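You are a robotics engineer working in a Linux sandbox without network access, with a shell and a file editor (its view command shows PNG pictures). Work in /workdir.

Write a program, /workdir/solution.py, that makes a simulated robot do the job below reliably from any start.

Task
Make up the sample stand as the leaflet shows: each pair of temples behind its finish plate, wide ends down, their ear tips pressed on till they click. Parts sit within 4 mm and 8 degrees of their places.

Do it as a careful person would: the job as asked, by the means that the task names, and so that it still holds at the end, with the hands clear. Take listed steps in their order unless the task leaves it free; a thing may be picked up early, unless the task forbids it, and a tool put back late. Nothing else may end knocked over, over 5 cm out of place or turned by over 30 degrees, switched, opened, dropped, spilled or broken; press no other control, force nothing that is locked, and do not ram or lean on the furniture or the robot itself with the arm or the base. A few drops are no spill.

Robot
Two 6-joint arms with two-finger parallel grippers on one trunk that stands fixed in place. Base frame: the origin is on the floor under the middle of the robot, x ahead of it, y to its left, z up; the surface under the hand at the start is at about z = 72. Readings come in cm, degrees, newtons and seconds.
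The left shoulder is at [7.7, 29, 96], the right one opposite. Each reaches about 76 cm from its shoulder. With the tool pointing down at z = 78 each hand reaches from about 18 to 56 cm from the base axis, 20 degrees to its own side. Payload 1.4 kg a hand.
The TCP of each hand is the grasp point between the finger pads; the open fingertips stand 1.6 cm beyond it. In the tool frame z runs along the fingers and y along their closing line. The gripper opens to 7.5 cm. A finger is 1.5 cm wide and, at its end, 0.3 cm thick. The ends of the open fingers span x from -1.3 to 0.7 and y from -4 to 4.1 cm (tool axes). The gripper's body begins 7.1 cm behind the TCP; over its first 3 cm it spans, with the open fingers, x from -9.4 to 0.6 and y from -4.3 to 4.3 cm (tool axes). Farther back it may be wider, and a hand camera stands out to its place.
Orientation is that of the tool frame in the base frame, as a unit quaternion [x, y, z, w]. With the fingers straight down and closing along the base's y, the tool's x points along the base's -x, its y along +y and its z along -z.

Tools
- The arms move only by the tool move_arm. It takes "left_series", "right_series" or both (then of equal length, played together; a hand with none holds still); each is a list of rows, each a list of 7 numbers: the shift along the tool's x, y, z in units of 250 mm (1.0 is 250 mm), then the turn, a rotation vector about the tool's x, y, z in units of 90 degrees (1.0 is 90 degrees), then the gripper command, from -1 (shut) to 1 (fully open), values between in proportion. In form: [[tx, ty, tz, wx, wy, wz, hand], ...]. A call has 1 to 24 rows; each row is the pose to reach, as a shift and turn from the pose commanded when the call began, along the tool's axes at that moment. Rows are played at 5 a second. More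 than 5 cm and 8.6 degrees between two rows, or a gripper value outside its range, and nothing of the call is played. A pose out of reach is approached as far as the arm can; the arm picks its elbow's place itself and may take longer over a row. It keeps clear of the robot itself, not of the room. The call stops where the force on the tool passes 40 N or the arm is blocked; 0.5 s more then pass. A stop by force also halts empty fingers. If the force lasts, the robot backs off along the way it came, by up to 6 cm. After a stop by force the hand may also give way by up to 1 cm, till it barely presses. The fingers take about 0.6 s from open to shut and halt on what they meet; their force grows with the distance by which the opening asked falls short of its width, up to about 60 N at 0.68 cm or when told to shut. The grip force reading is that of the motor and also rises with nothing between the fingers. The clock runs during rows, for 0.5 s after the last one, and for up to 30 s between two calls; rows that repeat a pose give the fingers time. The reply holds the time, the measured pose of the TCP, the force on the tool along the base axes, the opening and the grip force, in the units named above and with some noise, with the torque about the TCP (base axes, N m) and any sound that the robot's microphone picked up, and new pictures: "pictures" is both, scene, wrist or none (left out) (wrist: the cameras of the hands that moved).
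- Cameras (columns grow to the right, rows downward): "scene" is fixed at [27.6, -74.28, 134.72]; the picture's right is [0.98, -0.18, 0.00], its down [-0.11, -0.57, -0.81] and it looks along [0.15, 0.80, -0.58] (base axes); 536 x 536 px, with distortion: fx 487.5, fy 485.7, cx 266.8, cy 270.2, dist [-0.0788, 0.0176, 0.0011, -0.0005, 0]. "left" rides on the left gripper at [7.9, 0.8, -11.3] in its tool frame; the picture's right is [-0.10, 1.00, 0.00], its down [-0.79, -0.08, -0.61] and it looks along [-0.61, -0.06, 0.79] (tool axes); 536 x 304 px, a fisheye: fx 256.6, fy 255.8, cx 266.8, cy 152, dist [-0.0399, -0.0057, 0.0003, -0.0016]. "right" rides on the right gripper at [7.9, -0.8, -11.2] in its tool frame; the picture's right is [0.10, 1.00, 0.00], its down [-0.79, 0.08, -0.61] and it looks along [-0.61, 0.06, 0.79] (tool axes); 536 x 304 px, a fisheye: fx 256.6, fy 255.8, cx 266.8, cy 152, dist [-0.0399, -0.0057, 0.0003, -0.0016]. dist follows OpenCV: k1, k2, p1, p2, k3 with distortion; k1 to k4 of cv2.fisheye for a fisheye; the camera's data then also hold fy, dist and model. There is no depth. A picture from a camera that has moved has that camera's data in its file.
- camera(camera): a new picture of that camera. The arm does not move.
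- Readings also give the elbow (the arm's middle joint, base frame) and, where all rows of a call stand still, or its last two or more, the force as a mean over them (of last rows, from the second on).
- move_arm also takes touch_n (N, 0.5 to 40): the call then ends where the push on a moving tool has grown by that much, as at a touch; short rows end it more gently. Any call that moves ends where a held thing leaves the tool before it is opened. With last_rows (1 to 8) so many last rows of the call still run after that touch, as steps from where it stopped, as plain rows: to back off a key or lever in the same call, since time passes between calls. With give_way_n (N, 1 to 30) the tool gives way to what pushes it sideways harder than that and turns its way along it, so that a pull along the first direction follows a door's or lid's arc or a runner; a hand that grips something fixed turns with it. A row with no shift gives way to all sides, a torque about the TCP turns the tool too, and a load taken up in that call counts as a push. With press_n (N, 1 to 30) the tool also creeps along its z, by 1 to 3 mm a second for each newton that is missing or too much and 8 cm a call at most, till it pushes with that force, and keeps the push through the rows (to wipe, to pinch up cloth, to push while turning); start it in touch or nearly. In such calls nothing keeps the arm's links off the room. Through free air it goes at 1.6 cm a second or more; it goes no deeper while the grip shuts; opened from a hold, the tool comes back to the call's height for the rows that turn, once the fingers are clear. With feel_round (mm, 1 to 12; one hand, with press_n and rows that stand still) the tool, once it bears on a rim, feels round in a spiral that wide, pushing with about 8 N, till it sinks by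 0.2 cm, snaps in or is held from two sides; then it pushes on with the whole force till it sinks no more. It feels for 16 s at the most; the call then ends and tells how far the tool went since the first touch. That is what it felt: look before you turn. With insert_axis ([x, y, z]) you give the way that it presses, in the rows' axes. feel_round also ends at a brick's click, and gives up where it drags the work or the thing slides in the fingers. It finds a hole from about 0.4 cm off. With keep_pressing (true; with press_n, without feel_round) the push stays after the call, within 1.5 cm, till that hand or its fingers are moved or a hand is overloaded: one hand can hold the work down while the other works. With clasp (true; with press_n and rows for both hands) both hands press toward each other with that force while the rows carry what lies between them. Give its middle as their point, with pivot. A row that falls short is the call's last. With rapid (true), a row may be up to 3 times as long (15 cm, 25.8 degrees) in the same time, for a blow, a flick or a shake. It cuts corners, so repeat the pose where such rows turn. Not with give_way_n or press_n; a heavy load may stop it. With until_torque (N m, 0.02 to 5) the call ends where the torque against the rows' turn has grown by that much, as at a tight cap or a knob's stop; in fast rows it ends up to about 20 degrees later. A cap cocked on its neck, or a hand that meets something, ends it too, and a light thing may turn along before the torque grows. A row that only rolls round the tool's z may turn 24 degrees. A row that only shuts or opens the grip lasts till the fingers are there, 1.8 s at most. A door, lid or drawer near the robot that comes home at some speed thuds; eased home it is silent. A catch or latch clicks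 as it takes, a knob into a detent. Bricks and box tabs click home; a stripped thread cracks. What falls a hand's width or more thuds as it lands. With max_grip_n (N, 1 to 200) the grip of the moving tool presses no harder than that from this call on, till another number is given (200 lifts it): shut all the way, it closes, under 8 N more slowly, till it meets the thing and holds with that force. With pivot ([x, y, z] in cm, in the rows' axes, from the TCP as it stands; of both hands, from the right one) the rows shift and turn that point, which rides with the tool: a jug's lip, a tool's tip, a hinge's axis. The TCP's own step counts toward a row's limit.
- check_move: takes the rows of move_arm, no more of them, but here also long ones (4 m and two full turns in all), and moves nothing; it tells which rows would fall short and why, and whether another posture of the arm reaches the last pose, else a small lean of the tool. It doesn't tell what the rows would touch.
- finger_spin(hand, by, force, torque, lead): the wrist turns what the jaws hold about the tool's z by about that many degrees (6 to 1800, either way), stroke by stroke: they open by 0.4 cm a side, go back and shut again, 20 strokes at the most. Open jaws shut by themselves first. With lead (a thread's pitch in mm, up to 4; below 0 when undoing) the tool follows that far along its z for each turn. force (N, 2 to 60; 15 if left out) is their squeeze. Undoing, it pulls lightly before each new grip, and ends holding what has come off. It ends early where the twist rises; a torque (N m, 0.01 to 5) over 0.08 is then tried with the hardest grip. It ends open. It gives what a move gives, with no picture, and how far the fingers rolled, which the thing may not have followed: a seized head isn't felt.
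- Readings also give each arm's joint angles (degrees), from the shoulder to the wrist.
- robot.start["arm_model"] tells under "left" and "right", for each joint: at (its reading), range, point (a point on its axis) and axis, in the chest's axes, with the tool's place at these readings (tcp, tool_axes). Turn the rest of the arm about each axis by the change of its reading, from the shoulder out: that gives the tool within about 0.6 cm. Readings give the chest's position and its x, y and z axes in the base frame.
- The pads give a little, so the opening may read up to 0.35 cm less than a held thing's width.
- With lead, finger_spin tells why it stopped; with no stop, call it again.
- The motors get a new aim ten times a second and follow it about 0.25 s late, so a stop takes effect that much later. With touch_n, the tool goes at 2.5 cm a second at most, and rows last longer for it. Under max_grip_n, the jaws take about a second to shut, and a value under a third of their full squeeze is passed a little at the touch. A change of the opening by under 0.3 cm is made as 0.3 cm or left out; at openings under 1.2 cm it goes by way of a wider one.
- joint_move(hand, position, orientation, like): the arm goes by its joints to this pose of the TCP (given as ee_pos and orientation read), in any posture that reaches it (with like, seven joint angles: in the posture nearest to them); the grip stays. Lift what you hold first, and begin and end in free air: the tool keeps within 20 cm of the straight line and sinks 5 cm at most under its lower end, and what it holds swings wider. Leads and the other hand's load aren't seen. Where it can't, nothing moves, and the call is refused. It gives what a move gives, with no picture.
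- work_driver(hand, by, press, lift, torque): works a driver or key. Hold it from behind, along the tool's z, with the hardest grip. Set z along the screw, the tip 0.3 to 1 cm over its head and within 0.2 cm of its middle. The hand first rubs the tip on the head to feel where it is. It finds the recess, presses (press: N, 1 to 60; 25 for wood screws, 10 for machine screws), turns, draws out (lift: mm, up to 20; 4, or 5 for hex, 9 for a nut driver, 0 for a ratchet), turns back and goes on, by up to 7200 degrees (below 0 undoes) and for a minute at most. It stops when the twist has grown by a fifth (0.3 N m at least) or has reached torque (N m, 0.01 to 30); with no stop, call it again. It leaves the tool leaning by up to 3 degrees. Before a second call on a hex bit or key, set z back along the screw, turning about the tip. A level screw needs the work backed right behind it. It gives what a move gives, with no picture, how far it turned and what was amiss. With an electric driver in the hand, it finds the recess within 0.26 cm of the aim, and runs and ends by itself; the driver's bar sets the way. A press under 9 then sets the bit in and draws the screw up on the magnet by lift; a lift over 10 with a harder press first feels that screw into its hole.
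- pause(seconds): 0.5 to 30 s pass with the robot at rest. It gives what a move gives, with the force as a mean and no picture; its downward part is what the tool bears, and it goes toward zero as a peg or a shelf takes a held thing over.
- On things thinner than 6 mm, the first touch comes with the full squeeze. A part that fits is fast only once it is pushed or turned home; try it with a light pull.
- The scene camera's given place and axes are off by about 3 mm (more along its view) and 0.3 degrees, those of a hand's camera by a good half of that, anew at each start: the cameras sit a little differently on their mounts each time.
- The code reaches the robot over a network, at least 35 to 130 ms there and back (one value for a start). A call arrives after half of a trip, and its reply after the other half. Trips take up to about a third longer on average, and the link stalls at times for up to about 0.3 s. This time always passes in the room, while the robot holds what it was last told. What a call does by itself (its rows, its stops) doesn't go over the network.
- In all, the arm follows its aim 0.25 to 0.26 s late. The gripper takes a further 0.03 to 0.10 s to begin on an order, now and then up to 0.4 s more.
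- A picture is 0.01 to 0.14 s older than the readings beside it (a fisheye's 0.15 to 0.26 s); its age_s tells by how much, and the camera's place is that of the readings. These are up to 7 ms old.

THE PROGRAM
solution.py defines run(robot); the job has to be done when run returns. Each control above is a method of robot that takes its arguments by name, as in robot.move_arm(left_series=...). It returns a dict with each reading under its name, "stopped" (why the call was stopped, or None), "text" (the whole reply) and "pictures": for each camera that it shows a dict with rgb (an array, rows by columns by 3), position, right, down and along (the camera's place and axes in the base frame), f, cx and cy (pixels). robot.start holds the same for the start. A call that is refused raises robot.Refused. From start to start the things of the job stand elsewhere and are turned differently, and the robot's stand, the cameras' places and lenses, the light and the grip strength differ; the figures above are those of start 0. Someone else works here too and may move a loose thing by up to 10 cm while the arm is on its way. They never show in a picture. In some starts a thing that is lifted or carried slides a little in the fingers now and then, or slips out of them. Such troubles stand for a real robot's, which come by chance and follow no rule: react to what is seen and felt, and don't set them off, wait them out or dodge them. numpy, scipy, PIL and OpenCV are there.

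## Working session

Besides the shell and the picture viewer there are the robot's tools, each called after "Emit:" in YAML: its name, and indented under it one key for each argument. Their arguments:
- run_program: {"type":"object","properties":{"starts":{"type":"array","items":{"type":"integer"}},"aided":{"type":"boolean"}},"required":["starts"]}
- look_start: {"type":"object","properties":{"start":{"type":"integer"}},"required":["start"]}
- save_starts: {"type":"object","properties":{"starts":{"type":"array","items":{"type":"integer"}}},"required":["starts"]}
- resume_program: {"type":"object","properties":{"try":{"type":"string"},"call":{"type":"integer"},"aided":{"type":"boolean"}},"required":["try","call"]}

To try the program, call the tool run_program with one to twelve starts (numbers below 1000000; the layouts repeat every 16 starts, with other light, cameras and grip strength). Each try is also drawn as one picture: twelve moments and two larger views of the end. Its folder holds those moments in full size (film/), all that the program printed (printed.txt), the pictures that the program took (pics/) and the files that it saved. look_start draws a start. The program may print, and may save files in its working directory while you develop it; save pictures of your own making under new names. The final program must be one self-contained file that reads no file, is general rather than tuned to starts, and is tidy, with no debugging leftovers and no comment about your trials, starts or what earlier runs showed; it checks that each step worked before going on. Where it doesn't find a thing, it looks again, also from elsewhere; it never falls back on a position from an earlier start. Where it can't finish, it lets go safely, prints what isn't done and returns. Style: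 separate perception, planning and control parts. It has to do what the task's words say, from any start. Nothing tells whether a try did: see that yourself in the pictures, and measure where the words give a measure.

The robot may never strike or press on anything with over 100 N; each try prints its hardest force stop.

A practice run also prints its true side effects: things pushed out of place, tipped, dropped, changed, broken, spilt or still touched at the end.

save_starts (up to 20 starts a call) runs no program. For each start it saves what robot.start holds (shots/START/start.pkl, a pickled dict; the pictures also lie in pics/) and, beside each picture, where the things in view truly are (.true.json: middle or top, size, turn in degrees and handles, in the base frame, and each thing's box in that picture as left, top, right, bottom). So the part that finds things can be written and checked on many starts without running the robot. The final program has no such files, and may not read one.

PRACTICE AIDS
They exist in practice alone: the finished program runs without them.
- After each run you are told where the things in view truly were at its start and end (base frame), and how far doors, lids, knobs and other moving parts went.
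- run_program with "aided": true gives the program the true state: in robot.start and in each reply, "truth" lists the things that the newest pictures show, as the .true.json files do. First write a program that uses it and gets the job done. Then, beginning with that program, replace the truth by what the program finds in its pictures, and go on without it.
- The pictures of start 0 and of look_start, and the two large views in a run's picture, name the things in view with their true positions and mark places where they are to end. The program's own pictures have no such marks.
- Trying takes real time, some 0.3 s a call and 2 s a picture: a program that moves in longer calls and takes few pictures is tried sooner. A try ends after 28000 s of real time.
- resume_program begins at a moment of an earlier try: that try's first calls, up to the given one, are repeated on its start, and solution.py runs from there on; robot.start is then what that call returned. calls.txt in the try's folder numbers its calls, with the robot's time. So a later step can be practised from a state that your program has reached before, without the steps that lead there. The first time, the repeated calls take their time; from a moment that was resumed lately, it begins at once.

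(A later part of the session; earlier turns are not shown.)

```bash
cd /workdir && cat src/60_job.py
```

```text
# ======================================================================================
# The job
# ======================================================================================

STEPS = [(TEMPLE, FINISHES[:2]), (TEMPLE, FINISHES[2:]), (TIP, FINISHES[:2]), (TIP, FINISHES[2:]), (PLATE, FINISHES)]
# Points of the table to look at in turn, each with the hand of its side.
OVERVIEWS = [(50, 8), (50, -6), (46, 28), (46, -22), (62, 2), (60, -22), (34, -18), (58, 30), (36, 22), (62, -4), (40, 2)]
ATTEMPTS = 14
REVIEWS = 8


class Job:
    def __init__(self, robot):
        self.robot, self.world = robot, World()
        self.hands = {side: Hand(robot, self.world, side) for side in SIDES}
        for side, hand in self.hands.items():
            hand.other = self.hands[OTHER[side]]
        self.calibrated = set()
        self.random = np.random.default_rng(0)

    @property
    def laden(self):
        return next((hand for hand in self.hands.values() if hand.load), None)

    def view(self, side, target, distance, swing=0):
        """A picture of a point from above; None if the hand can't get there."""
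        hand, world = self.hands[side], self.world
        joints = viewpoint(Room(world, side, alone=True), target, distance, swing)
        if joints is None:
            return None
        if not hand.load and hand.arm.opening < 7.5:
            hand.arm.set_opening(7.5)
        hand.travel(joints)
        picture = hand.picture()
        if side not in self.calibrated:
            world.calibrate_mount(picture)
            self.calibrated.add(side)
        if world.linked:
            world.track(picture, widths=(22, 8, 3))
        return picture

    def survey(self):
        """Finds the stand, the racks and the leaflet, from ever other places."""
        world = self.world
        for lap, (x, y) in itertools.product(range(3), OVERVIEWS):
            if world.linked and not world.missing and (lap or all(fixture.found for fixture in world.fixtures)):
                return
            side, linked = "left" if y > 0 else "right", world.linked
            aside = self.random.uniform(-4, 4, 2) * lap
            picture = self.view(side, np.r_[aside + (x, y), TABLE], 40 - 2 * lap, self.random.uniform(-15, 15) * lap)
            for fixture in world.fixtures if picture else ():
                if not (fixture.found and linked) and locate(world, picture, fixture):
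                    fixture.seen_by += (side,)
        raise Trouble("not found: " + ", ".join(map(str, world.missing)))

    def inspect(self, rack):
        """Looks at a rack from close by, till its parts' colours are clear."""
        side = min(SIDES, key=lambda side: np.linalg.norm(shoulder(side) - rack.world[:3, 3]))
        for farther, swing in itertools.product((0, 5), (0, 25, -25)):
            picture = self.view(side, rack.world[:3, 3] + 3 * Z, 20 + 0.8 * rack.kind.length + farther, swing)
            if picture and name_colours(self.world, picture, rack):
                return
        rack.found = False
        raise Trouble(f"the parts in the {rack} can't be made out")

    def get_bearings(self):
        world = self.world
        if world.missing or not world.linked:
            self.survey()
        for rack in world.racks.values():
            if not rack.known:
                self.inspect(rack)
                rack.known = True
        if not world.stand.known:
            for side in SIDES:
                self.view(side, world.stand.world[:3, 3] + 3 * Z, 25)
            world.stand.known = True

    def recover(self, attempt):
        """Gets both hands clear after a step that failed, and drops what may have been learnt wrongly."""
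        world, afresh = self.world, attempt % 6 == 4
        for hand in self.hands.values():
            with contextlib.suppress(Trouble, self.robot.Refused):
                hand.get_clear(14 if afresh or world.missing else 4)
                if attempt % 3 == 2 and not hand.load:
                    hand.travel(PARK[hand.side])
            world.belief.doubt(hand.tool, [0.4] * 6)
            if hand.load:
                hand.load.local = inverse(hand.grasp.tool)
                world.belief.forget(hand.load, [0.06] * 3 + [0.7] * 3)
        for part in world.parts:
            if part.seat:
                world.stand_in(part, part.seat)
        if afresh:
            world.forget_places()

    def persist(self, action):
        """Does something, and tries again from clear of the work where it fails."""
        for attempt in range(ATTEMPTS):
            try:
                if attempt:
                    self.recover(attempt)
                self.get_bearings()
                return action(attempt)
            except (Trouble, self.robot.Refused) as trouble:
                print("Trying again:", trouble)
                for fixture in getattr(trouble, "fixtures", ()):
                    fixture.found = False
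        raise Trouble("too many attempts failed")

    def draw_up_stand(self, attempt):
        """Slides the empty stand to where it is handy, if it stands far off or turned away and can be moved."""
        for _ in range(6 - attempt):
            way = stand_move(self.world)
            if not way:
                return
            self.hands[way[0].side].slide_stand(*way)
            self.get_bearings()

    def put_down(self, hand, seat):
        """Puts a held part into its seat, or on its way there; with no seat, into any free one."""
        way = destination(self.world, hand.load, hand.grasp, seat)
        if not way:
            raise Trouble(f"the {hand.load} can't be put down as it is held")
        Fitting(hand, *way).run()

    def fill(self, seat, attempt):
        """Brings the right part into a seat. A part that keeps failing to go in is gripped anew."""
        world = self.world
        if self.laden and attempt % 6 == 5:
            self.put_down(self.laden, None)
        for _ in range(4):
            hand = self.laden
            if not hand and world.part_in(seat):
                return
            if not hand:
                picks = picks_for(world, seat)
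                if not picks:
                    raise Trouble(f"no {seat.colour} {seat.kind.name} can be brought to its place")
                _, part, grasp = min(picks, key=lambda pick: pick[0] + 0.5 * attempt * self.random.random())
                hand = self.hands[grasp.side]
                hand.pick(part, grasp)
            self.put_down(hand, seat)
        raise Trouble(f"the {seat.colour} {seat.kind.name} does not get to its place")

    def seats_for(self, kind, finishes):
        """The seats of one step, those farthest from the rack first."""
        world = self.world
        if kind is TIP:
            seats = [tip_seat(world.part_in(seat)) for seat in self.seats_for(TEMPLE, finishes)]
        else:
            seats = [seat for seat in world.seats if seat.kind is kind and seat.colour in finishes]
        return sorted(seats, key=lambda seat: -np.linalg.norm((seat.world - world.racks[kind].world)[:2, 3]))

    def look_over(self, seat):
        """Looks at the parts around a seat of the stand with both hands' cameras. Gives the best support for each."""
        world, stand = self.world, self.world.stand.world
        points = apply(seat.world, np.outer(np.linspace(2, 13, 8), Z))
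        rival, parts, support = points[0] + 20 * stand[:3, 1], world.expect_changes_at(seat), {}
        for hand in self.hands.values():
            if hand.watch_from(hand.vantage_on(points, [part for part in parts if part.stack[-1].seat is seat], rival, stand[:3, 0])):
                for part, found in world.track(hand.picture(), parts).items():
                    support[part] = max(support.get(part, 0), found.mean)
        return support

    def review(self, seat, attempt):
        """Looks at a finished temple, and straightens it if it leans too far in its slot. Tells whether it stood well."""
        tip = self.world.part_in(tip_seat(self.world.part_in(seat)))
        for hand in () if attempt else self.hands.values():
            hand.vantages.clear()
        support = self.look_over(seat)
        for part in tip.stack:
            if support.get(part, 1) < 0.1:
                raise Trouble(f"the {part} is not to be seen in the stand")
        if abs(sway(tip)) < SWAY_LIMIT:
            return True
        options = cages_for(self.world, tip)
        if options:
            _, cage = min(options, key=lambda option: option[0] + 0.5 * attempt * self.random.random())
            self.hands[cage.side].straighten(tip, cage)
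        return False

    def make_up(self):
        for hand in self.hands.values():
            hand.arm.anchor()
        self.persist(self.draw_up_stand)
        for kind, finishes in STEPS:
            for seat in self.seats_for(kind, finishes):
                self.persist(functools.partial(self.fill, seat))
        for _ in range(REVIEWS):
            if all([self.persist(functools.partial(self.review, seat)) for seat in self.seats_for(TEMPLE, FINISHES)]):
                return
        raise Trouble("a temple still leans in its slot")

    def not_done(self):
        """What is left of the job, in words."""
        world = self.world
        seats = [seat for seat in world.seats if seat.colour]
        seats += [tip_seat(part) for part in world.parts if part.kind is TEMPLE]
        return [f"{seat.colour} {seat.kind.name}" for seat in seats if not world.part_in(seat)] + ["the final check"]

    def withdraw(self):
        """Puts away what a hand still holds, and gets both hands clear of the work."""
        with contextlib.suppress(Trouble):
            self.persist(lambda attempt: self.laden and self.put_down(self.laden, None))
        for hand in sorted(self.hands.values(), key=lambda hand: not hand.load):
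            with contextlib.suppress(Trouble, self.robot.Refused):
                if hand.load:
                    hand.set_aside()
                hand.get_clear(4)
                hand.travel(PARK[hand.side])


def run(robot):
    job = Job(robot)
    try:
        job.make_up()
    except Trouble as trouble:
        print("Giving up:", trouble)
        print("Not done:", ", ".join(job.not_done()))
    job.withdraw()
```

```bash
cd /workdir && cat src/50_hand.py
```

```text
# ======================================================================================
# Control: what a hand can do
# ======================================================================================

HOVER = 0.45
PRESSES = (14, 18, 22)
WIGGLE = [(1.2 * np.cos(k), 1.2 * np.sin(k), -min(2 + k / 2, 5, 12 - k / 2), 0, 0, 0.15 * np.sin(1.7 * k)) for k in range(22)]
PULL_GAIN = np.array([2, 1.5, 2, 0, 0, 0.04])
HARDEST_PULL = np.array([16, 12, 3, 0, 0, 1.8])
SLIDE = np.array([0.15, 0.03, 0.15, 0.5, 3, 1])


class Hand:
    """An arm with its gripper and camera, steered by what the cameras see."""

    def __init__(self, robot, world, side):
        self.robot, self.world, self.side = robot, world, side
        self.arm, self.tool = Arm(robot, world, side), world.tools[side]
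        self.other = self.load = self.grasp = None
        self.vantages = []  # from where it has watched the other hand's present load

    def picture(self):
        """A picture taken with the arm at rest."""
        eye = (forward(self.side, self.arm.joints) @ CAMERA_MOUNT[self.side])[:3, 3]
        for _ in range(4):
            data = self.robot.camera(camera=self.side)["pictures"][self.side]
            drift, eye = np.linalg.norm(data["position"] - eye), np.array(data["position"])
            if drift < 0.075:
                break
            self.robot.pause(seconds=0.5)
        return self.world.receive(self.side, data)

    def look(self, *subjects, picture=None):
        """Improves the belief with a picture. Gives the support for the first subject, if that is in view."""
        try:
            return self.world.track(picture or self.picture(), subjects).get(subjects[0])
        except Gone:
            self.world.belief.doubt(self.tool, [0.5] * 6)
            return self.world.track(self.picture(), subjects, (30, 10, 3)).get(subjects[0])

    def expect(self, part, *others, picture=None):
        support = self.look(part, *others, picture=picture)
        if support and support.count >= 15 and support.mean < 0.1:
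            raise Trouble(f"the {part} is not to be seen where it should be")

    def joints_to(self, place):
        joints = self.world.joints_to(self.side, place)
        if joint_room(joints) < 0.5:
            raise Trouble(f"the {self.side} hand does not reach that far")
        return joints

    def way_to(self, joints):
        room, opening = Room(self.world, self.side), self.tool.opening
        alone = Room(self.world, self.side, alone=True).clearance(joints, opening, self.load)
        if room.clearance(joints, opening, self.load) < min(alone, 2.4) - 0.01:
            return None
        return route(room, self.arm.joints, joints, opening, self.load)

    def travel(self, joints):
        """Goes to joint angles through free air; the other hand makes room if it has to."""
        way = self.way_to(joints)
        if not way:
            self.other.arm.follow(self.other.way_to(PARK[self.other.side]) or [[self.other.arm.joints]])
            way = self.way_to(joints)
        if not way:
            raise Trouble(f"the {self.side} hand has no free way")
        self.arm.follow(way)

    def line(self, place, speed=1.2):
        way = line_to(self.world, self.side, self.tool.world, place)
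        if not way:
            raise Trouble(f"the {self.side} hand does not reach that far")
        self.arm.follow([way], speed)

    def motions(self, joints, point):
        """How a degree at each joint shifts a point of the tool and turns the tool."""
        joints = joints + self.tool.offsets
        return jacobian(self.side, joints, apply(forward(self.side, joints), point))

    def settle(self, place, point, within, axes=np.eye(3), tries=4):
        """Brings the tool to a pose, so that a point of it is within the given distances of its own, along axes."""
        joints = self.joints_to(place)
        motions = self.motions(joints, point)
        motions[:3] = axes.T @ motions[:3]
        self.arm.home_in(joints, motions / np.array([[*within, 2, 2, 2.5]]).T, tries)

    def back_off(self, height):
        """Rises straight up, as far as that is free and within reach."""
        room, opening = Room(self.world, self.side), self.tool.opening
        room.floor = TABLE
        least = min(room.clearance(self.arm.joints, opening), 0.5) - 0.2
        for rise in np.arange(height, 0, -1):
            way = line_to(self.world, self.side, self.tool.world, raised(self.tool.world, rise))
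            if way and joint_room(way[-1]) > 3 and all(room.clearance(joints, opening) > least for joints in way):
                return self.arm.follow([way], 1.5)

    def get_clear(self, height):
        """Opens fingers that should hold nothing, and rises."""
        if self.grasp and not self.load and self.arm.opening < self.grasp.opening:
            self.arm.set_opening(self.grasp.opening)
        self.back_off(height)
        self.arm.anchor()

    def come_down(self, place, grasp, subjects):
        """Brings the open fingers from above to a pose, which is a function of what is seen of the subjects."""
        self.grasp = grasp
        self.arm.set_opening(grasp.opening)
        self.travel(self.joints_to(raised(place(), grasp.depth + 1.2)))
        self.expect(*subjects)
        self.settle(raised(place(), grasp.depth + 0.9), PAD, (0.15, 0.15, 0.5))
        self.expect(*subjects)
        self.line(place())
        self.expect(*subjects)

    def pick(self, part, grasp):
        """Takes a part out of its seat."""
        seat = part.seat
        self.come_down(lambda: part.world @ grasp.tool, grasp, [part, *self.world.expect_changes_at(seat)])
        for _ in range(4):
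            miss = np.abs(apply(inverse(part.world), apply(self.tool.world, PAD)) - apply(grasp.tool, PAD))
            if (miss < (0.15, 0.15, 0.22)).all():
                break
            self.settle(part.world @ grasp.tool, PAD, (0.08, 0.08, 0.15))
            self.expect(part)
        self.arm.set_opening(0)
        if not self.grips(grasp):
            self.arm.set_opening(grasp.opening)
            raise Trouble(f"the fingers missed the {part}")
        self.load = part
        self.world.take_into(part, self.tool)
        self.other.vantages.clear()
        self.line(raised(self.tool.world, seat.depth + 2.1), 1)
        self.world.loosen(seat.fixture)
        self.allow_for_slide(1)
        self.expect(part)

    def straighten(self, tip, cage):
        """Brings a leaning ear tip back to its place, by closing the fingers loosely round it."""
        offset = inverse(upright_place(tip)) @ resting_place(tip) @ cage.tool
        subjects = [tip, *self.world.expect_changes_at(tip.seat)]

        def place():
            return upright_place(tip) @ offset

        self.come_down(place, cage, subjects)
        for _ in range(4):
            if abs(apply(inverse(self.tool.world) @ place(), PAD)[1]) < 0.05:
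                break
            self.settle(place(), PAD, (0.3, 0.04, 0.3), place()[:3, :3])
            self.expect(*subjects)
        with contextlib.suppress(Trouble):  # a tip that slips off the fingers ends the call
            self.arm.set_opening(cage.span)
        self.arm.set_opening(cage.opening)
        self.world.stand_in(tip.parent, tip.parent.seat)
        self.line(raised(self.tool.world, cage.depth + 1.2))

    def grips(self, grasp):
        return max(grasp.span - 0.4, 0.04) < self.tool.opening < grasp.span + 0.3

    def check_grip(self):
        if not self.grips(self.grasp):
            raise Trouble(f"the {self.lose_load()} has left the fingers")

    def lose_load(self):
        part, self.load = self.load, None
        part.local, part.parent, part.lost = part.world, None, True
        return part

    def set_aside(self):
        """Lets go of the held part on a free spot of the table."""
        joints = spot_on_table(Room(self.world, self.side, alone=True), self.load)
        if joints is None:
            raise Trouble(f"there is no room for the {self.load}")
        self.travel(joints)
        self.arm.set_opening(self.grasp.opening)
        self.lose_load()

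    def allow_for_slide(self, share):
        self.check_grip()
        self.world.belief.doubt_about(self.load, self.tool.world @ pose(PAD), share * SLIDE)

    def vantage_on(self, points, subjects, rival, row):
        """Joint angles from which its camera sees points from another side than a rival eye, or None."""
        return vantage(Room(self.world, self.side), points, subjects, rival, row, self.vantages)

    def watch_from(self, joints):
        """Goes to a vantage. Tells whether it got there."""
        if self.arm.opening < 7.5:
            self.arm.set_opening(7.5)
        way = joints is not None and self.way_to(joints)
        if way:
            self.arm.follow(way)
            self.vantages.append(self.world.cameras[self.side].world[:3, 3])
        return bool(way)

    def let_go(self, seat):
        self.arm.set_opening(self.grasp.opening)
        self.world.settle_into(self.load, seat)
        self.load = None
        self.world.loosen(seat.fixture)

    def leave(self, part):
        """Rises from a part that it has let go, and makes sure that this stays."""
        self.line(raised(self.tool.world, self.grasp.depth + 1.2))
        self.expect(*part.stack)

    def slide_stand(self, grip, path):
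        """Takes hold of the empty stand and slides it through poses."""
        stand, arm = self.world.stand, self.arm
        self.world.focus = stand
        arm.set_opening(7.5)
        self.travel(self.joints_to(raised(stand.world @ grip.tool, 4)))
        for height in (1.6, 1.2):
            self.look(stand)
            self.settle(raised(stand.world @ grip.tool, height), FINGER_CORNER, (0.1, 0.1, 0.4))
        self.line(raised(stand.world @ grip.tool, -0.2), 0.7)
        try:
            arm.press(apply(self.tool.world, FINGER_CORNER), WIGGLE)
            arm.opening = 0
            arm.press(apply(self.tool.world, FINGER_CORNER), [(0, 0, -4, 0, 0, 0)] * 8)
            if abs(self.tool.opening - grip.span) > 0.5:
                raise Trouble("the fingers missed the stand")
            self.drag([place @ grip.tool for place in path], grip.span)
        finally:
            stand.found = stand.known = False
            arm.set_opening(7.5)
        self.back_off(16)

    def drag(self, places, span):
        """Takes the tool through poses against friction: it lifts a little, and pulls ever harder toward the next pose."""
        pull, stalls = np.array([0, 0, 2.5, 0, 0, 0]), 0
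        while len(places) > 1:
            with contextlib.suppress(Trouble):  # a long wind-up ends the call as a blocked arm
                self.arm.play(self.arm.bearing(self.joints_to(places[1]), apply(places[1], FINGER_CORNER), [pull]), retreat=False)
            if abs(self.tool.opening - span) > 0.5 or stalls > 10:
                raise Trouble("the stand does not follow the fingers")
            misses = np.array([np.r_[apply(place, FINGER_CORNER) + 0.25 * Z - apply(self.tool.world, FINGER_CORNER),
                                     turn_of(place @ inverse(self.tool.world))] for place in places])
            passed = np.linalg.norm(misses[:, [0, 1, 5]] / (1, 1, 5), axis=1).argmin()
            places, stalls = places[passed:], 0 if passed else stalls + 1
            pull = np.clip(pull + PULL_GAIN * misses[max(passed, 1)], -HARDEST_PULL, HARDEST_PULL)
        self.arm.rest()


class Fitting:
    """Puts a held part into a seat, watched by both hands' cameras."""

    def __init__(self, hand, seat, facing):
        self.hand, self.seat, self.facing = hand, seat, facing
        self.world, self.arm, self.part = hand.world, hand.arm, hand.load
        self.temple = seat.frame if isinstance(seat.frame, Part) else None
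        self.neighbours, self.watched = [], False

    def above(self, height, offset=(0, 0)):
        """The tool's pose with the part upright and its foot at a height over the mouth."""
        foot = apply(self.seat.world, (*offset, self.seat.depth + height))
        return pose(foot, self.seat.fixture.world[:3, :3]) @ self.facing @ inverse(self.part.local)

    @property
    def foot(self):
        """Where the part's foot is, from the middle of the mouth."""
        return apply(inverse(self.seat.world), self.part.world[:3, 3]) - self.seat.depth * Z

    def call_watcher(self):
        """Has the other hand come and watch the seat. For a temple, and after a miss, it first looks from elsewhere."""
        seat, other, world = self.seat, self.hand.other, self.world
        heights = np.linspace(-2.5, 3, 8) if self.temple else np.linspace(0.2, 3, 6)
        points = apply(seat.world, np.outer(seat.depth + heights, Z))
        vantage_across = functools.partial(other.vantage_on, points, [self.part, self.temple], row=seat.world[:3, 0])
        self.neighbours = world.expect_changes_at(seat)
        self.hand.allow_for_slide(1)
        joints = vantage_across(world.cameras[self.hand.side].world[:3, 3])
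        if joints is not None and (self.temple or other.vantages):
            world.fit(self.hand.picture(), [self.part])
            if other.watch_from(vantage_across((world.tool_at(other.side, joints) @ CAMERA_MOUNT[other.side])[:3, 3])):
                self.watch()
        self.watched = other.watch_from(joints)
        if self.watched and self.temple:
            self.watch()

    def watch(self):
        """Looks with the other hand's camera."""
        picture = self.hand.other.picture()
        self.hand.other.look(self.part, *self.neighbours, picture=picture)
        if self.temple:
            self.world.refind(picture, self.temple)

    def look(self):
        """Looks with both cameras; the part may have slid a little."""
        self.hand.allow_for_slide(0.1)
        picture = self.hand.picture()
        self.world.fit(picture, [self.part])
        if self.watched:
            self.watch()
        self.hand.expect(self.part, *self.neighbours, picture=picture)

    def run(self):
        hand = self.hand
        hand.travel(hand.joints_to(self.above(2)))
        self.call_watcher()
        self.look()
        for scatter in (0, 0.04, 0.1):
            hand.line(self.above(HOVER + (0.7 if self.temple else 0.4)))
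            self.look()
            self.hover(self.world.belief.random.normal(0, scatter, 2))
            if self.dip():
                break
            if self.foot[2] < -0.6:
                raise Trouble(f"the {self.part} went past its place")
            hand.line(raised(hand.tool.world, 0.8 - self.foot[2]))
            if self.temple:
                self.world.stand_in(self.temple, self.temple.seat)
                self.look()
        else:
            raise Trouble(f"the {self.part} did not go in")
        if self.temple:
            self.press_on()
        else:
            self.push_home()
        hand.let_go(self.seat)
        hand.leave(self.part)

    def hover(self, offset):
        """Comes to rest over the mouth, so that lowering the shoulder alone leads into it."""
        for attempt in range(9):
            goal = self.hand.joints_to(self.above(-0.05, offset))
            motions = self.hand.motions(goal, self.part.local[:3, 3])
            goal[1] += HOVER / motions[2, 1]
            motions[:2] -= np.outer(motions[:2, 1] / motions[2, 1], motions[2])
            scale = motions / np.array([[0.06, 0.06, 0.3] + [1.5 if self.part.kind is PLATE else 2.5] * 3]).T
            if np.linalg.norm(scale @ (goal - self.arm.joints)) < 1.35 + 0.12 * attempt:
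                return
            self.arm.home_in(goal, scale)
            self.look()

    def dip(self):
        """Lowers the shoulder, and wiggles a plate that stays on the rim. Tells whether the foot went into the mouth."""
        rate = self.hand.motions(self.arm.joints, self.part.local[:3, 3])[2, 1]
        for beyond in (0.75, 1.0, 1.2):
            self.arm.follow([[self.arm.joints - np.eye(6)[1] * (self.foot[2] + beyond) / rate]])
            if self.foot[2] < -0.55:
                break
        if self.part.kind is PLATE and self.foot[2] > -0.45:
            self.arm.press(self.part.world[:3, 3], WIGGLE)
        if self.temple:
            self.world.belief.doubt(self.temple, (0, 0, 0, 1, 0.3, 0))
        self.look()
        if self.foot[2] < -0.35:
            return self.temple or np.linalg.norm(self.foot[:2]) < 0.3
        if not self.temple:
            self.world.rest_on(self.part, self.seat)
        return False

    def push_home(self):
        for beyond in (0.1, 0.6, 1.0):
            self.hand.line(self.above(-self.seat.depth - beyond), 0.7)
            self.look()
            if self.foot[2] < min(0.3 + 0.3 * beyond - self.seat.depth, -0.5):
                return
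        raise Trouble(f"the {self.part} does not go home")

    def upright(self, rise):
        """The tool's pose with the held ear tip at a height over its place on an upright temple."""
        return raised(self.temple.seat.world @ self.seat.local @ self.facing @ inverse(self.part.local), rise)

    def press_on(self):
        """Brings the temple upright by the held ear tip, and presses that on till it clicks."""
        hand, temple, tip = self.hand, self.temple, self.part
        self.arm.sounds.clear()
        hand.line(raised(hand.tool.world, min(-1.1 - self.foot[2], 0)), 0.6)
        hand.line(self.upright(0.5), 0.5)
        hand.settle(self.upright(0.4), tip.local[:3, 3], (0.1, 0.1, 0.3), tries=3)
        hand.line(self.upright(-1.1), 0.5)
        if (hand.tool.world - self.upright(0))[2, 3] < -0.5:
            raise Trouble(f"the {tip} went past its temple")
        for force in PRESSES:
            if "snap" not in "".join(self.arm.sounds):
                self.arm.press(temple.world[:3, 3], np.outer((0.3, 0.6, 1, 1, 1, 0.6, 0.2), (0, 0, -force, 0, 0, 0)))
        if "snap" not in "".join(self.arm.sounds):
            raise Trouble(f"the {tip} did not click")
```

```bash
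cd /workdir && cat src/24_world.py
```

```text
# ======================================================================================
# Perception: the things of the job
# ======================================================================================

TABLE = 72.0
FINISHES = ("gold", "nickel", "copper", "black")
TIP_FOR = dict(zip(FINISHES, ("brown", "blue", "green", "red")))
COLUMN = dict(zip(FINISHES, (-10.8, -3.6, 3.6, 10.8)))
ROW = 2.6
LOWER_TIER, UPPER_TIER = 2.8, 3.8
STAND_SIZE = (29.2, 10.4)
BEVEL = 0.15  # the stand's lowest strip lies in its own shadow
STAND_SHAPE = Prism([(-5.2, BEVEL), (5.2, BEVEL), (5.2, UPPER_TIER), (0, UPPER_TIER), (0, LOWER_TIER), (-5.2, LOWER_TIER)],
                    29.2, [[0, 1, 4, 5], [1, 2, 3, 4]])
LEAFLET_SHAPE = Prism([(0, 0), (15, 0), (15, 25.8)], 42.4, spacing=0.8, padding=1.2)
RACK_FLOOR = 1.2
TIP_DEPTH = 2.45
SWAY_LIMIT = 0.31
FIXTURE_PLAY = np.array([0.25, 0.25, 0, 0, 0, 0.8])  # seen from afar, one fixture tells little of where another is
PAD = np.array([-0.3, 0, 0.5])
MID_POSTURE = np.array([5, 25, 85, 70, 90, 0.0])  # the readings place the tool best around here
EIGHT_HOLES = list(itertools.product((-4.8, -1.6, 1.6, 4.8), (-2, 2)))


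class Trouble(Exception):
    """A step did not work."""


class Gone(Trouble):
    """Fixtures are not where they were."""

    def __init__(self, fixtures):
        super().__init__(f"the {fixtures[0]} is not where it was")
        self.fixtures = fixtures


class Kind:
    """One kind of part and its rack. A part's frame is at the middle of its lower end."""

    def __init__(self, name, shape, size, colours, rack, holes, play):
        self.name, self.shape, self.colours, self.holes, self.play = name, shape, colours, holes, play
        self.width, self.thickness, self.length = size
        self.rack_size = rack
        self.facings = [np.eye(4), HALF_TURN] if isinstance(shape, Rod) else [np.eye(4)]


TEMPLE = Kind("temple", Rod([(0, 0.3, 0.1), (6.2, 0.27, 0.1), (7.3, 0.19, 0.1), (10.2, 0.18, 0.1), (10.4, 0.07, 0.05)], 5),
              (0.6, 0.2, 10.4), 2 * FINISHES, (13.35, 8.05, 3.1), EIGHT_HOLES, (0.03, 0.03, 0.01, 1.8, 0.4, 2))
TIP = Kind("ear tip", Rod([(0, 0.37, 0.27), (2.4, 0.39, 0.28), (4.2, 0.5, 0.35), (4.8, 0.49, 0.35), (5.3, 0.35, 0.25),
                           (5.55, 0.12, 0.09)], 2.5),
           (1.0, 0.7, 5.6), 2 * tuple(TIP_FOR.values()), (13.4, 8.05, 2.45), EIGHT_HOLES, (0.02, 0.02, 0.01, 0.5, 0.5, 1))
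PLATE = Kind("plate", block(4, 0.3, 3.2, spacing=0.25), (4.0, 0.3, 3.2), FINISHES, (12.5, 8.05, 1.85),
             list(itertools.product((-2.7, 2.7), (-2, 2))), (0.02, 0.02, 0.01, 0.7, 0.1, 0.4))
KINDS = (TEMPLE, TIP, PLATE)


class Fixture(Frame):
    """A thing that stands on the table: the stand, a rack or the leaflet."""

    def __init__(self, belief, name, shape, colour, kind=None):
        super().__init__(belief, np.eye(4), None, shape, colour)
        self.name, self.kind = name, kind
        self.found = self.known = False
        self.seen_by = ()

    def __str__(self):
        return self.name


class Seat:
    """A place for a part: its pose when home, how far that lies below the mouth, and the colour that belongs there."""

    def __init__(self, kind, frame, position, depth, colour=None):
        self.kind, self.frame, self.local, self.depth, self.colour = kind, frame, pose(position), depth, colour

    @property
    def world(self):
        return self.frame.world @ self.local

    @property
    def fixture(self):
        return self.frame.lineage()[-1]


@functools.cache
def tip_seat(temple):
    return Seat(TIP, temple, (0, 0, TEMPLE.length - TIP_DEPTH), TIP_DEPTH, TIP_FOR[temple.colour])


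class Part(Frame):
    def __init__(self, belief, seat, colour):
        super().__init__(belief, seat.local, seat.frame, seat.kind.shape, colour)
        self.kind, self.seat, self.lost = seat.kind, seat, False
        belief.doubt(self, self.kind.play)

    @property
    def found(self):
        return not self.lost and all(link.found for link in self.lineage() if isinstance(link, Fixture))

    @property
    def stack(self):
        """The part, and the one that it sits on."""
        return [link for link in self.lineage() if isinstance(link, Part)]

    def __str__(self):
        return f"{self.colour} {self.kind.name}"


def upright_place(tip):
    """An ear tip's pose on a temple that stands straight in its slot."""
    return tip.parent.seat.world @ tip.seat.local


def sway(tip):
    """How far an ear tip's middle lies behind its place, as its temple leans in the slot."""
    return apply(inverse(upright_place(tip)) @ tip.world, TIP.length / 2 * Z)[1]


@functools.cache
def solids_at(tenths):
    return [Solid(piece) for piece in gripper_pieces(tenths / 10)]


def gripper_solids(opening):
    return solids_at(round(10 * opening))


class World:
    """What is known of the arms, the stand, the racks and the parts."""

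    def __init__(self):
        self.belief = belief = Belief()
        self.tools, self.cameras, self.greys, self.seen_from = {}, {}, {}, {}
        for side in SIDES:
            tool = self.tools[side] = ToolFrame(belief, side, Frame(belief, np.eye(4)))
            tool.shape = OpenFingers()
            self.cameras[side] = Frame(belief, CAMERA_MOUNT[side], tool)
            belief.doubt(self.cameras[side], [0.16] * 6)
        self.stand = Fixture(belief, "stand", STAND_SHAPE, "tan")
        self.leaflet = Fixture(belief, "leaflet", LEAFLET_SHAPE, "white")
        self.racks = {kind: Fixture(belief, kind.name + " rack", block(*kind.rack_size, foot=0.04), "grey", kind) for kind in KINDS}
        self.fixtures = [self.stand, *self.racks.values(), self.leaflet]
        self.seats = [Seat(kind, rack, (x, y, RACK_FLOOR), kind.rack_size[2] - RACK_FLOOR)
                      for kind, rack in self.racks.items() for x, y in kind.holes]
        colours = itertools.chain(*(kind.colours for kind in KINDS))
        self.parts = [Part(belief, seat, colour) for seat, colour in zip(self.seats, colours)]
        for finish, x in COLUMN.items():
            self.seats += [Seat(TEMPLE, self.stand, (x + offset, ROW, 2.0), UPPER_TIER - 2.0, finish) for offset in (-1.6, 1.6)]
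            self.seats.append(Seat(PLATE, self.stand, (x, -ROW, 2.0), LOWER_TIER - 2.0, finish))
        self.slots = Frame(belief, np.eye(4), self.stand)
        self.focus = self.stand  # the fixture that is being worked at
        self.forget_places()

    def forget_places(self):
        """Drops all that has been learnt of the arms' errors and of where the fixtures stand."""
        belief = self.belief
        for fixture in self.fixtures:
            fixture.found, fixture.seen_by = False, ()
        for side, tool in self.tools.items():
            joints, tool.offsets, tool.parent.local = tool.joints, np.zeros(6), np.eye(4)
            belief.forget(tool.parent, (2, 0.7, 1, 0, 0, 0))
            belief.forget(tool, (0.8, 1.3, 1.3, 3.5, 1.5, 2.3))
            self.read_joints(side, MID_POSTURE)
            tcp = np.tile(tool.world[:3, 3], (3, 1))
            belief.observe(belief.sensitivity(tool, None, tcp, np.eye(3)), np.zeros(3), 0.6)
            self.read_joints(side, joints)

    @property
    def linked(self):
        """Whether both hands have seen the same thing, so that each knows where the other's finds lie."""
        return any(len(set(fixture.seen_by)) == 2 for fixture in self.fixtures if fixture is not self.leaflet)

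    @property
    def things(self):
        """The fixtures and parts whose places are known."""
        return [thing for thing in self.fixtures + self.parts if thing.found]

    @property
    def missing(self):
        """The fixtures that have to be found before the work can go on."""
        return [fixture for fixture in self.fixtures if not fixture.found and (fixture is self.stand or self.contents(fixture))]

    def part_in(self, seat):
        return next((part for part in self.parts if part.seat is seat), None)

    def free_seats(self, kind):
        return [seat for seat in self.seats if seat.kind is kind and seat.fixture.found and not self.part_in(seat)]

    def contents(self, fixture):
        return [part for part in self.parts if fixture in part.lineage()]

    def read_joints(self, side, joints):
        self.tools[side].joints = joints
        self.tools[side].correct(np.zeros(6))

    def joints_to(self, side, place):
        """The joint readings at which the tool truly has this pose, or None."""
        tool = self.tools[side]
        joints = joints_for(side, inverse(tool.parent.world) @ place)
        return None if joints is None else joints - tool.offsets

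    def tool_at(self, side, joints):
        tool = self.tools[side]
        return tool.parent.world @ forward(side, joints + tool.offsets)

    def screens(self, camera):
        """Everything that can hide an edge: owner, pose, solids and margin."""
        screens = [(thing, thing.world, thing.shape.solids, 0.08) for thing in self.things]
        for side, tool in self.tools.items():
            own = side == camera
            screens.append((tool, tool.world, gripper_solids(tool.opening)[:7 if own else None], 0.12 if own else 0.4))
        return screens

    def pixels(self, picture, points):
        return picture.project(apply(inverse(self.cameras[picture.name].world), points))

    def in_sight(self, picture, points, margin, but=()):
        """Which points the picture shows, if anything but the given owners can hide them."""
        shown = picture.inside(self.pixels(picture, points))
        for owner, place, solids, _ in self.screens(picture.name):
            if owner not in but:
                local = apply(inverse(place), np.vstack([self.cameras[picture.name].world[:3, 3], points[shown]]))
                shown[shown] = ~np.any([solid.hides(local[0], local[1:], margin) for solid in solids], 0)
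        return shown

    def colours_at(self, picture, points):
        return picture.at(self.pixels(picture, points)[:, None])[:, 0] if len(points) else np.zeros((0, 3))

    def balance(self, picture):
        """Takes the table's grey as the measure of the picture's colours."""
        points = np.array(list(itertools.product(np.arange(32, 72, 1.5), np.arange(-30, 33, 1.5), [TABLE])))
        picture.grey = self.greys.get(picture.name, picture.grey)
        colours = self.colours_at(picture, points[self.in_sight(picture, points, 0.4)])
        greyish = colours[(np.abs(colours) < (0.5, 0.12, 0.12)).all(1)]
        if len(greyish) > 15:
            picture.grey = self.greys[picture.name] = picture.grey + np.median(greyish, 0)

    def receive(self, side, data):
        """Makes a picture ready for fitting, and allows for the arms' travel since the last one."""
        picture = Picture(side, data)
        self.read_joints(side, joints_for(side, picture.stated_pose @ inverse(CAMERA_MOUNT[side])))
        for tool in self.tools.values():
            travel = np.abs(tool.joints - self.seen_from.get(tool.side, tool.joints)).max()
            self.seen_from[tool.side] = tool.joints
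            self.belief.doubt(tool, [min(0.03 + min(0.2 * travel, 0.04) + 0.008 * travel, 0.3)] * 6)
            self.belief.doubt(tool.parent, [min(0.01 + 0.003 * travel, 0.12)] * 3 + [0] * 3)
        self.balance(picture)
        return picture

    def fit(self, picture, frames, widths=(22, 5), screens=None):
        """Fits frames to a picture. Gives the support for each one in view."""
        gained, support = 0, {}
        for widest in widths:
            error, gained, support = self.belief.match(picture, self.cameras[picture.name], frames,
                                                       self.screens(picture.name) if screens is None else screens, widest)
            self.belief.correct(error)
        self.belief.covariance -= gained
        return support

    def calibrate_mount(self, picture):
        """Finds how the camera sits on its hand from the open fingers."""
        self.fit(picture, [self.tools[picture.name]], (12, 3), [])

    def landmarks(self):
        """The stand, the racks, and the parts that stand in them without much play."""
        fixtures = [fixture for fixture in self.fixtures if fixture.found and fixture is not self.leaflet]
        return fixtures + [part for part in self.parts if part.kind is not TEMPLE and part.parent in fixtures and part.parent.known]

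    def open_slots(self, picture):
        """The mouths of the stand's empty temple slots that a picture shows in full."""
        mouths = [seat.local[:3, 3] + seat.depth * Z for seat in self.free_seats(TEMPLE) if seat.frame is self.stand]
        return Dashes([mouth for mouth in mouths if self.stand.known and self.in_sight(
            picture, apply(self.stand.world, mouth + np.outer(np.linspace(-0.7, 0.7, 7), X)), 0.2, [self.stand]).all()])

    def amiss(self, picture, support, least):
        """The fixtures near by that a picture bears out less than that; the one being worked at has to fit better."""
        eye, poor = self.cameras[picture.name].world[:3, 3], []
        for fixture in self.fixtures:
            distance = np.linalg.norm(fixture.world[:3, 3] - eye)
            if fixture in support and support[fixture].count > 70 and distance < 38:
                fit = min(support[fixture].mean, support[fixture].weakest + 0.15)
                if fixture.kind and distance < 20:  # from so close, a rack's grey edges are too soft to tell
                    fit = max(fit, np.mean([support[part].mean for part in self.contents(fixture) if part in support] or [1]))
                if fit < least + 0.1 * (fixture is self.focus):
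                    poor.append(fixture)
        return poor

    def track(self, picture, subjects=(), widths=(22, 5)):
        """Fits landmarks and subjects to a picture and gives their support.

        A poor fit is tried again with more leeway. Where that fails too, nothing is taken from the picture.
        """
        belief = self.belief
        for fixture in self.fixtures:
            if fixture is not self.focus:
                belief.keep_doubt(fixture, self.focus, FIXTURE_PLAY)
        self.slots.shape = self.open_slots(picture)
        frames = list(dict.fromkeys([*self.landmarks(), self.slots, *subjects]))
        before = belief.snapshot()
        support = self.fit(picture, frames, widths)
        for leeway in (1, 2.5):
            poor, best = self.amiss(picture, support, 0.28), belief.snapshot()
            if not poor:
                break
            belief.restore(before)
            belief.doubt(self.tools[picture.name], [0.4 * leeway] * 6)
            for fixture in poor:
                belief.doubt(fixture, 2 * leeway * FIXTURE_PLAY)
            wider = self.fit(picture, frames, (35, 10, 3))
            if backing(wider) > 1.1 * backing(support):
                support = wider
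            else:
                belief.restore(best)
        gone = self.amiss(picture, support, 0.15)
        if gone:
            belief.restore(before)
            raise Gone(gone)
        return support

    def refind(self, picture, temple):
        """Allows for a standing temple having tipped to another lean, if a picture bears that out clearly better."""
        before = self.belief.snapshot()
        old = self.belief.match(picture, self.cameras[picture.name], [temple], self.screens(picture.name), 3)[2].get(temple)
        if old and old.count >= 12 and old.mean < 0.4:
            self.stand_in(temple, temple.seat)
            new = self.fit(picture, [temple]).get(temple)
            if not new or new.mean < old.mean + 0.14:
                self.belief.restore(before)

    def loosen(self, fixture):
        """Allows for a fixture having been nudged."""
        self.belief.doubt(fixture, (0.06, 0.06, 0, 0, 0, 0.2))

    def expect_changes_at(self, seat):
        """Allows for what may have happened around a seat since it was last seen. Gives the parts there."""
        self.focus = seat.fixture
        self.loosen(seat.fixture)
        near = [part for part in self.contents(seat.fixture) if np.linalg.norm((part.world - seat.world)[:2, 3]) < (11 if seat.kind is TIP else 5.8)]
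        for part in near:
            self.stand_in(part, part.seat, turn_of(part.local) / 2)
        return sorted(near, key=lambda part: np.linalg.norm((part.world - seat.world)[:2, 3]))

    def take_into(self, part, tool):
        """Has a part ride with a hand, midway between the fingers that have shut on it."""
        self.belief.doubt(part, part.kind.play)
        self.belief.reparent(part, tool)
        part.seat = None
        self.centre_between_fingers(part)

    def centre_between_fingers(self, part):
        tool = part.parent
        point = apply(part.world, [apply(inverse(part.local), PAD)[2] * Z])
        gap = -apply(inverse(tool.world), point)[:, 1]
        self.belief.observe(self.belief.sensitivity(part, tool, point, tool.world[None, :3, 1]), gap, 0.05)

    def rest_on(self, part, seat):
        """Takes in that a held part's foot has come down on the rim of a seat."""
        foot = part.world[None, :3, 3]
        gap = seat.depth - 0.03 - apply(inverse(seat.world), foot)[:, 2]
        self.belief.observe(self.belief.sensitivity(part, seat.frame, foot, Z[None]), gap, 0.06)

    def settle_into(self, part, seat):
        """Takes a part to stand in a seat from now on, leaning as it was last seen."""
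        rotation = seat.frame.world[:3, :3].T @ part.world[:3, :3]
        lean = turn_of(rotation @ about(2, 180 * (rotation[0, 0] < 0)))
        limit = 2 * np.array(part.kind.play[3:])
        self.stand_in(part, seat, np.clip(lean, -limit, limit))

    def stand_in(self, part, seat, lean=(0, 0, 0)):
        """Takes a part to stand in a seat, with all the play that it has there."""
        part.local, part.parent, part.seat = seat.local @ pose(rotation=turn(lean)), seat.frame, seat
        self.belief.forget(part, part.kind.play)
```

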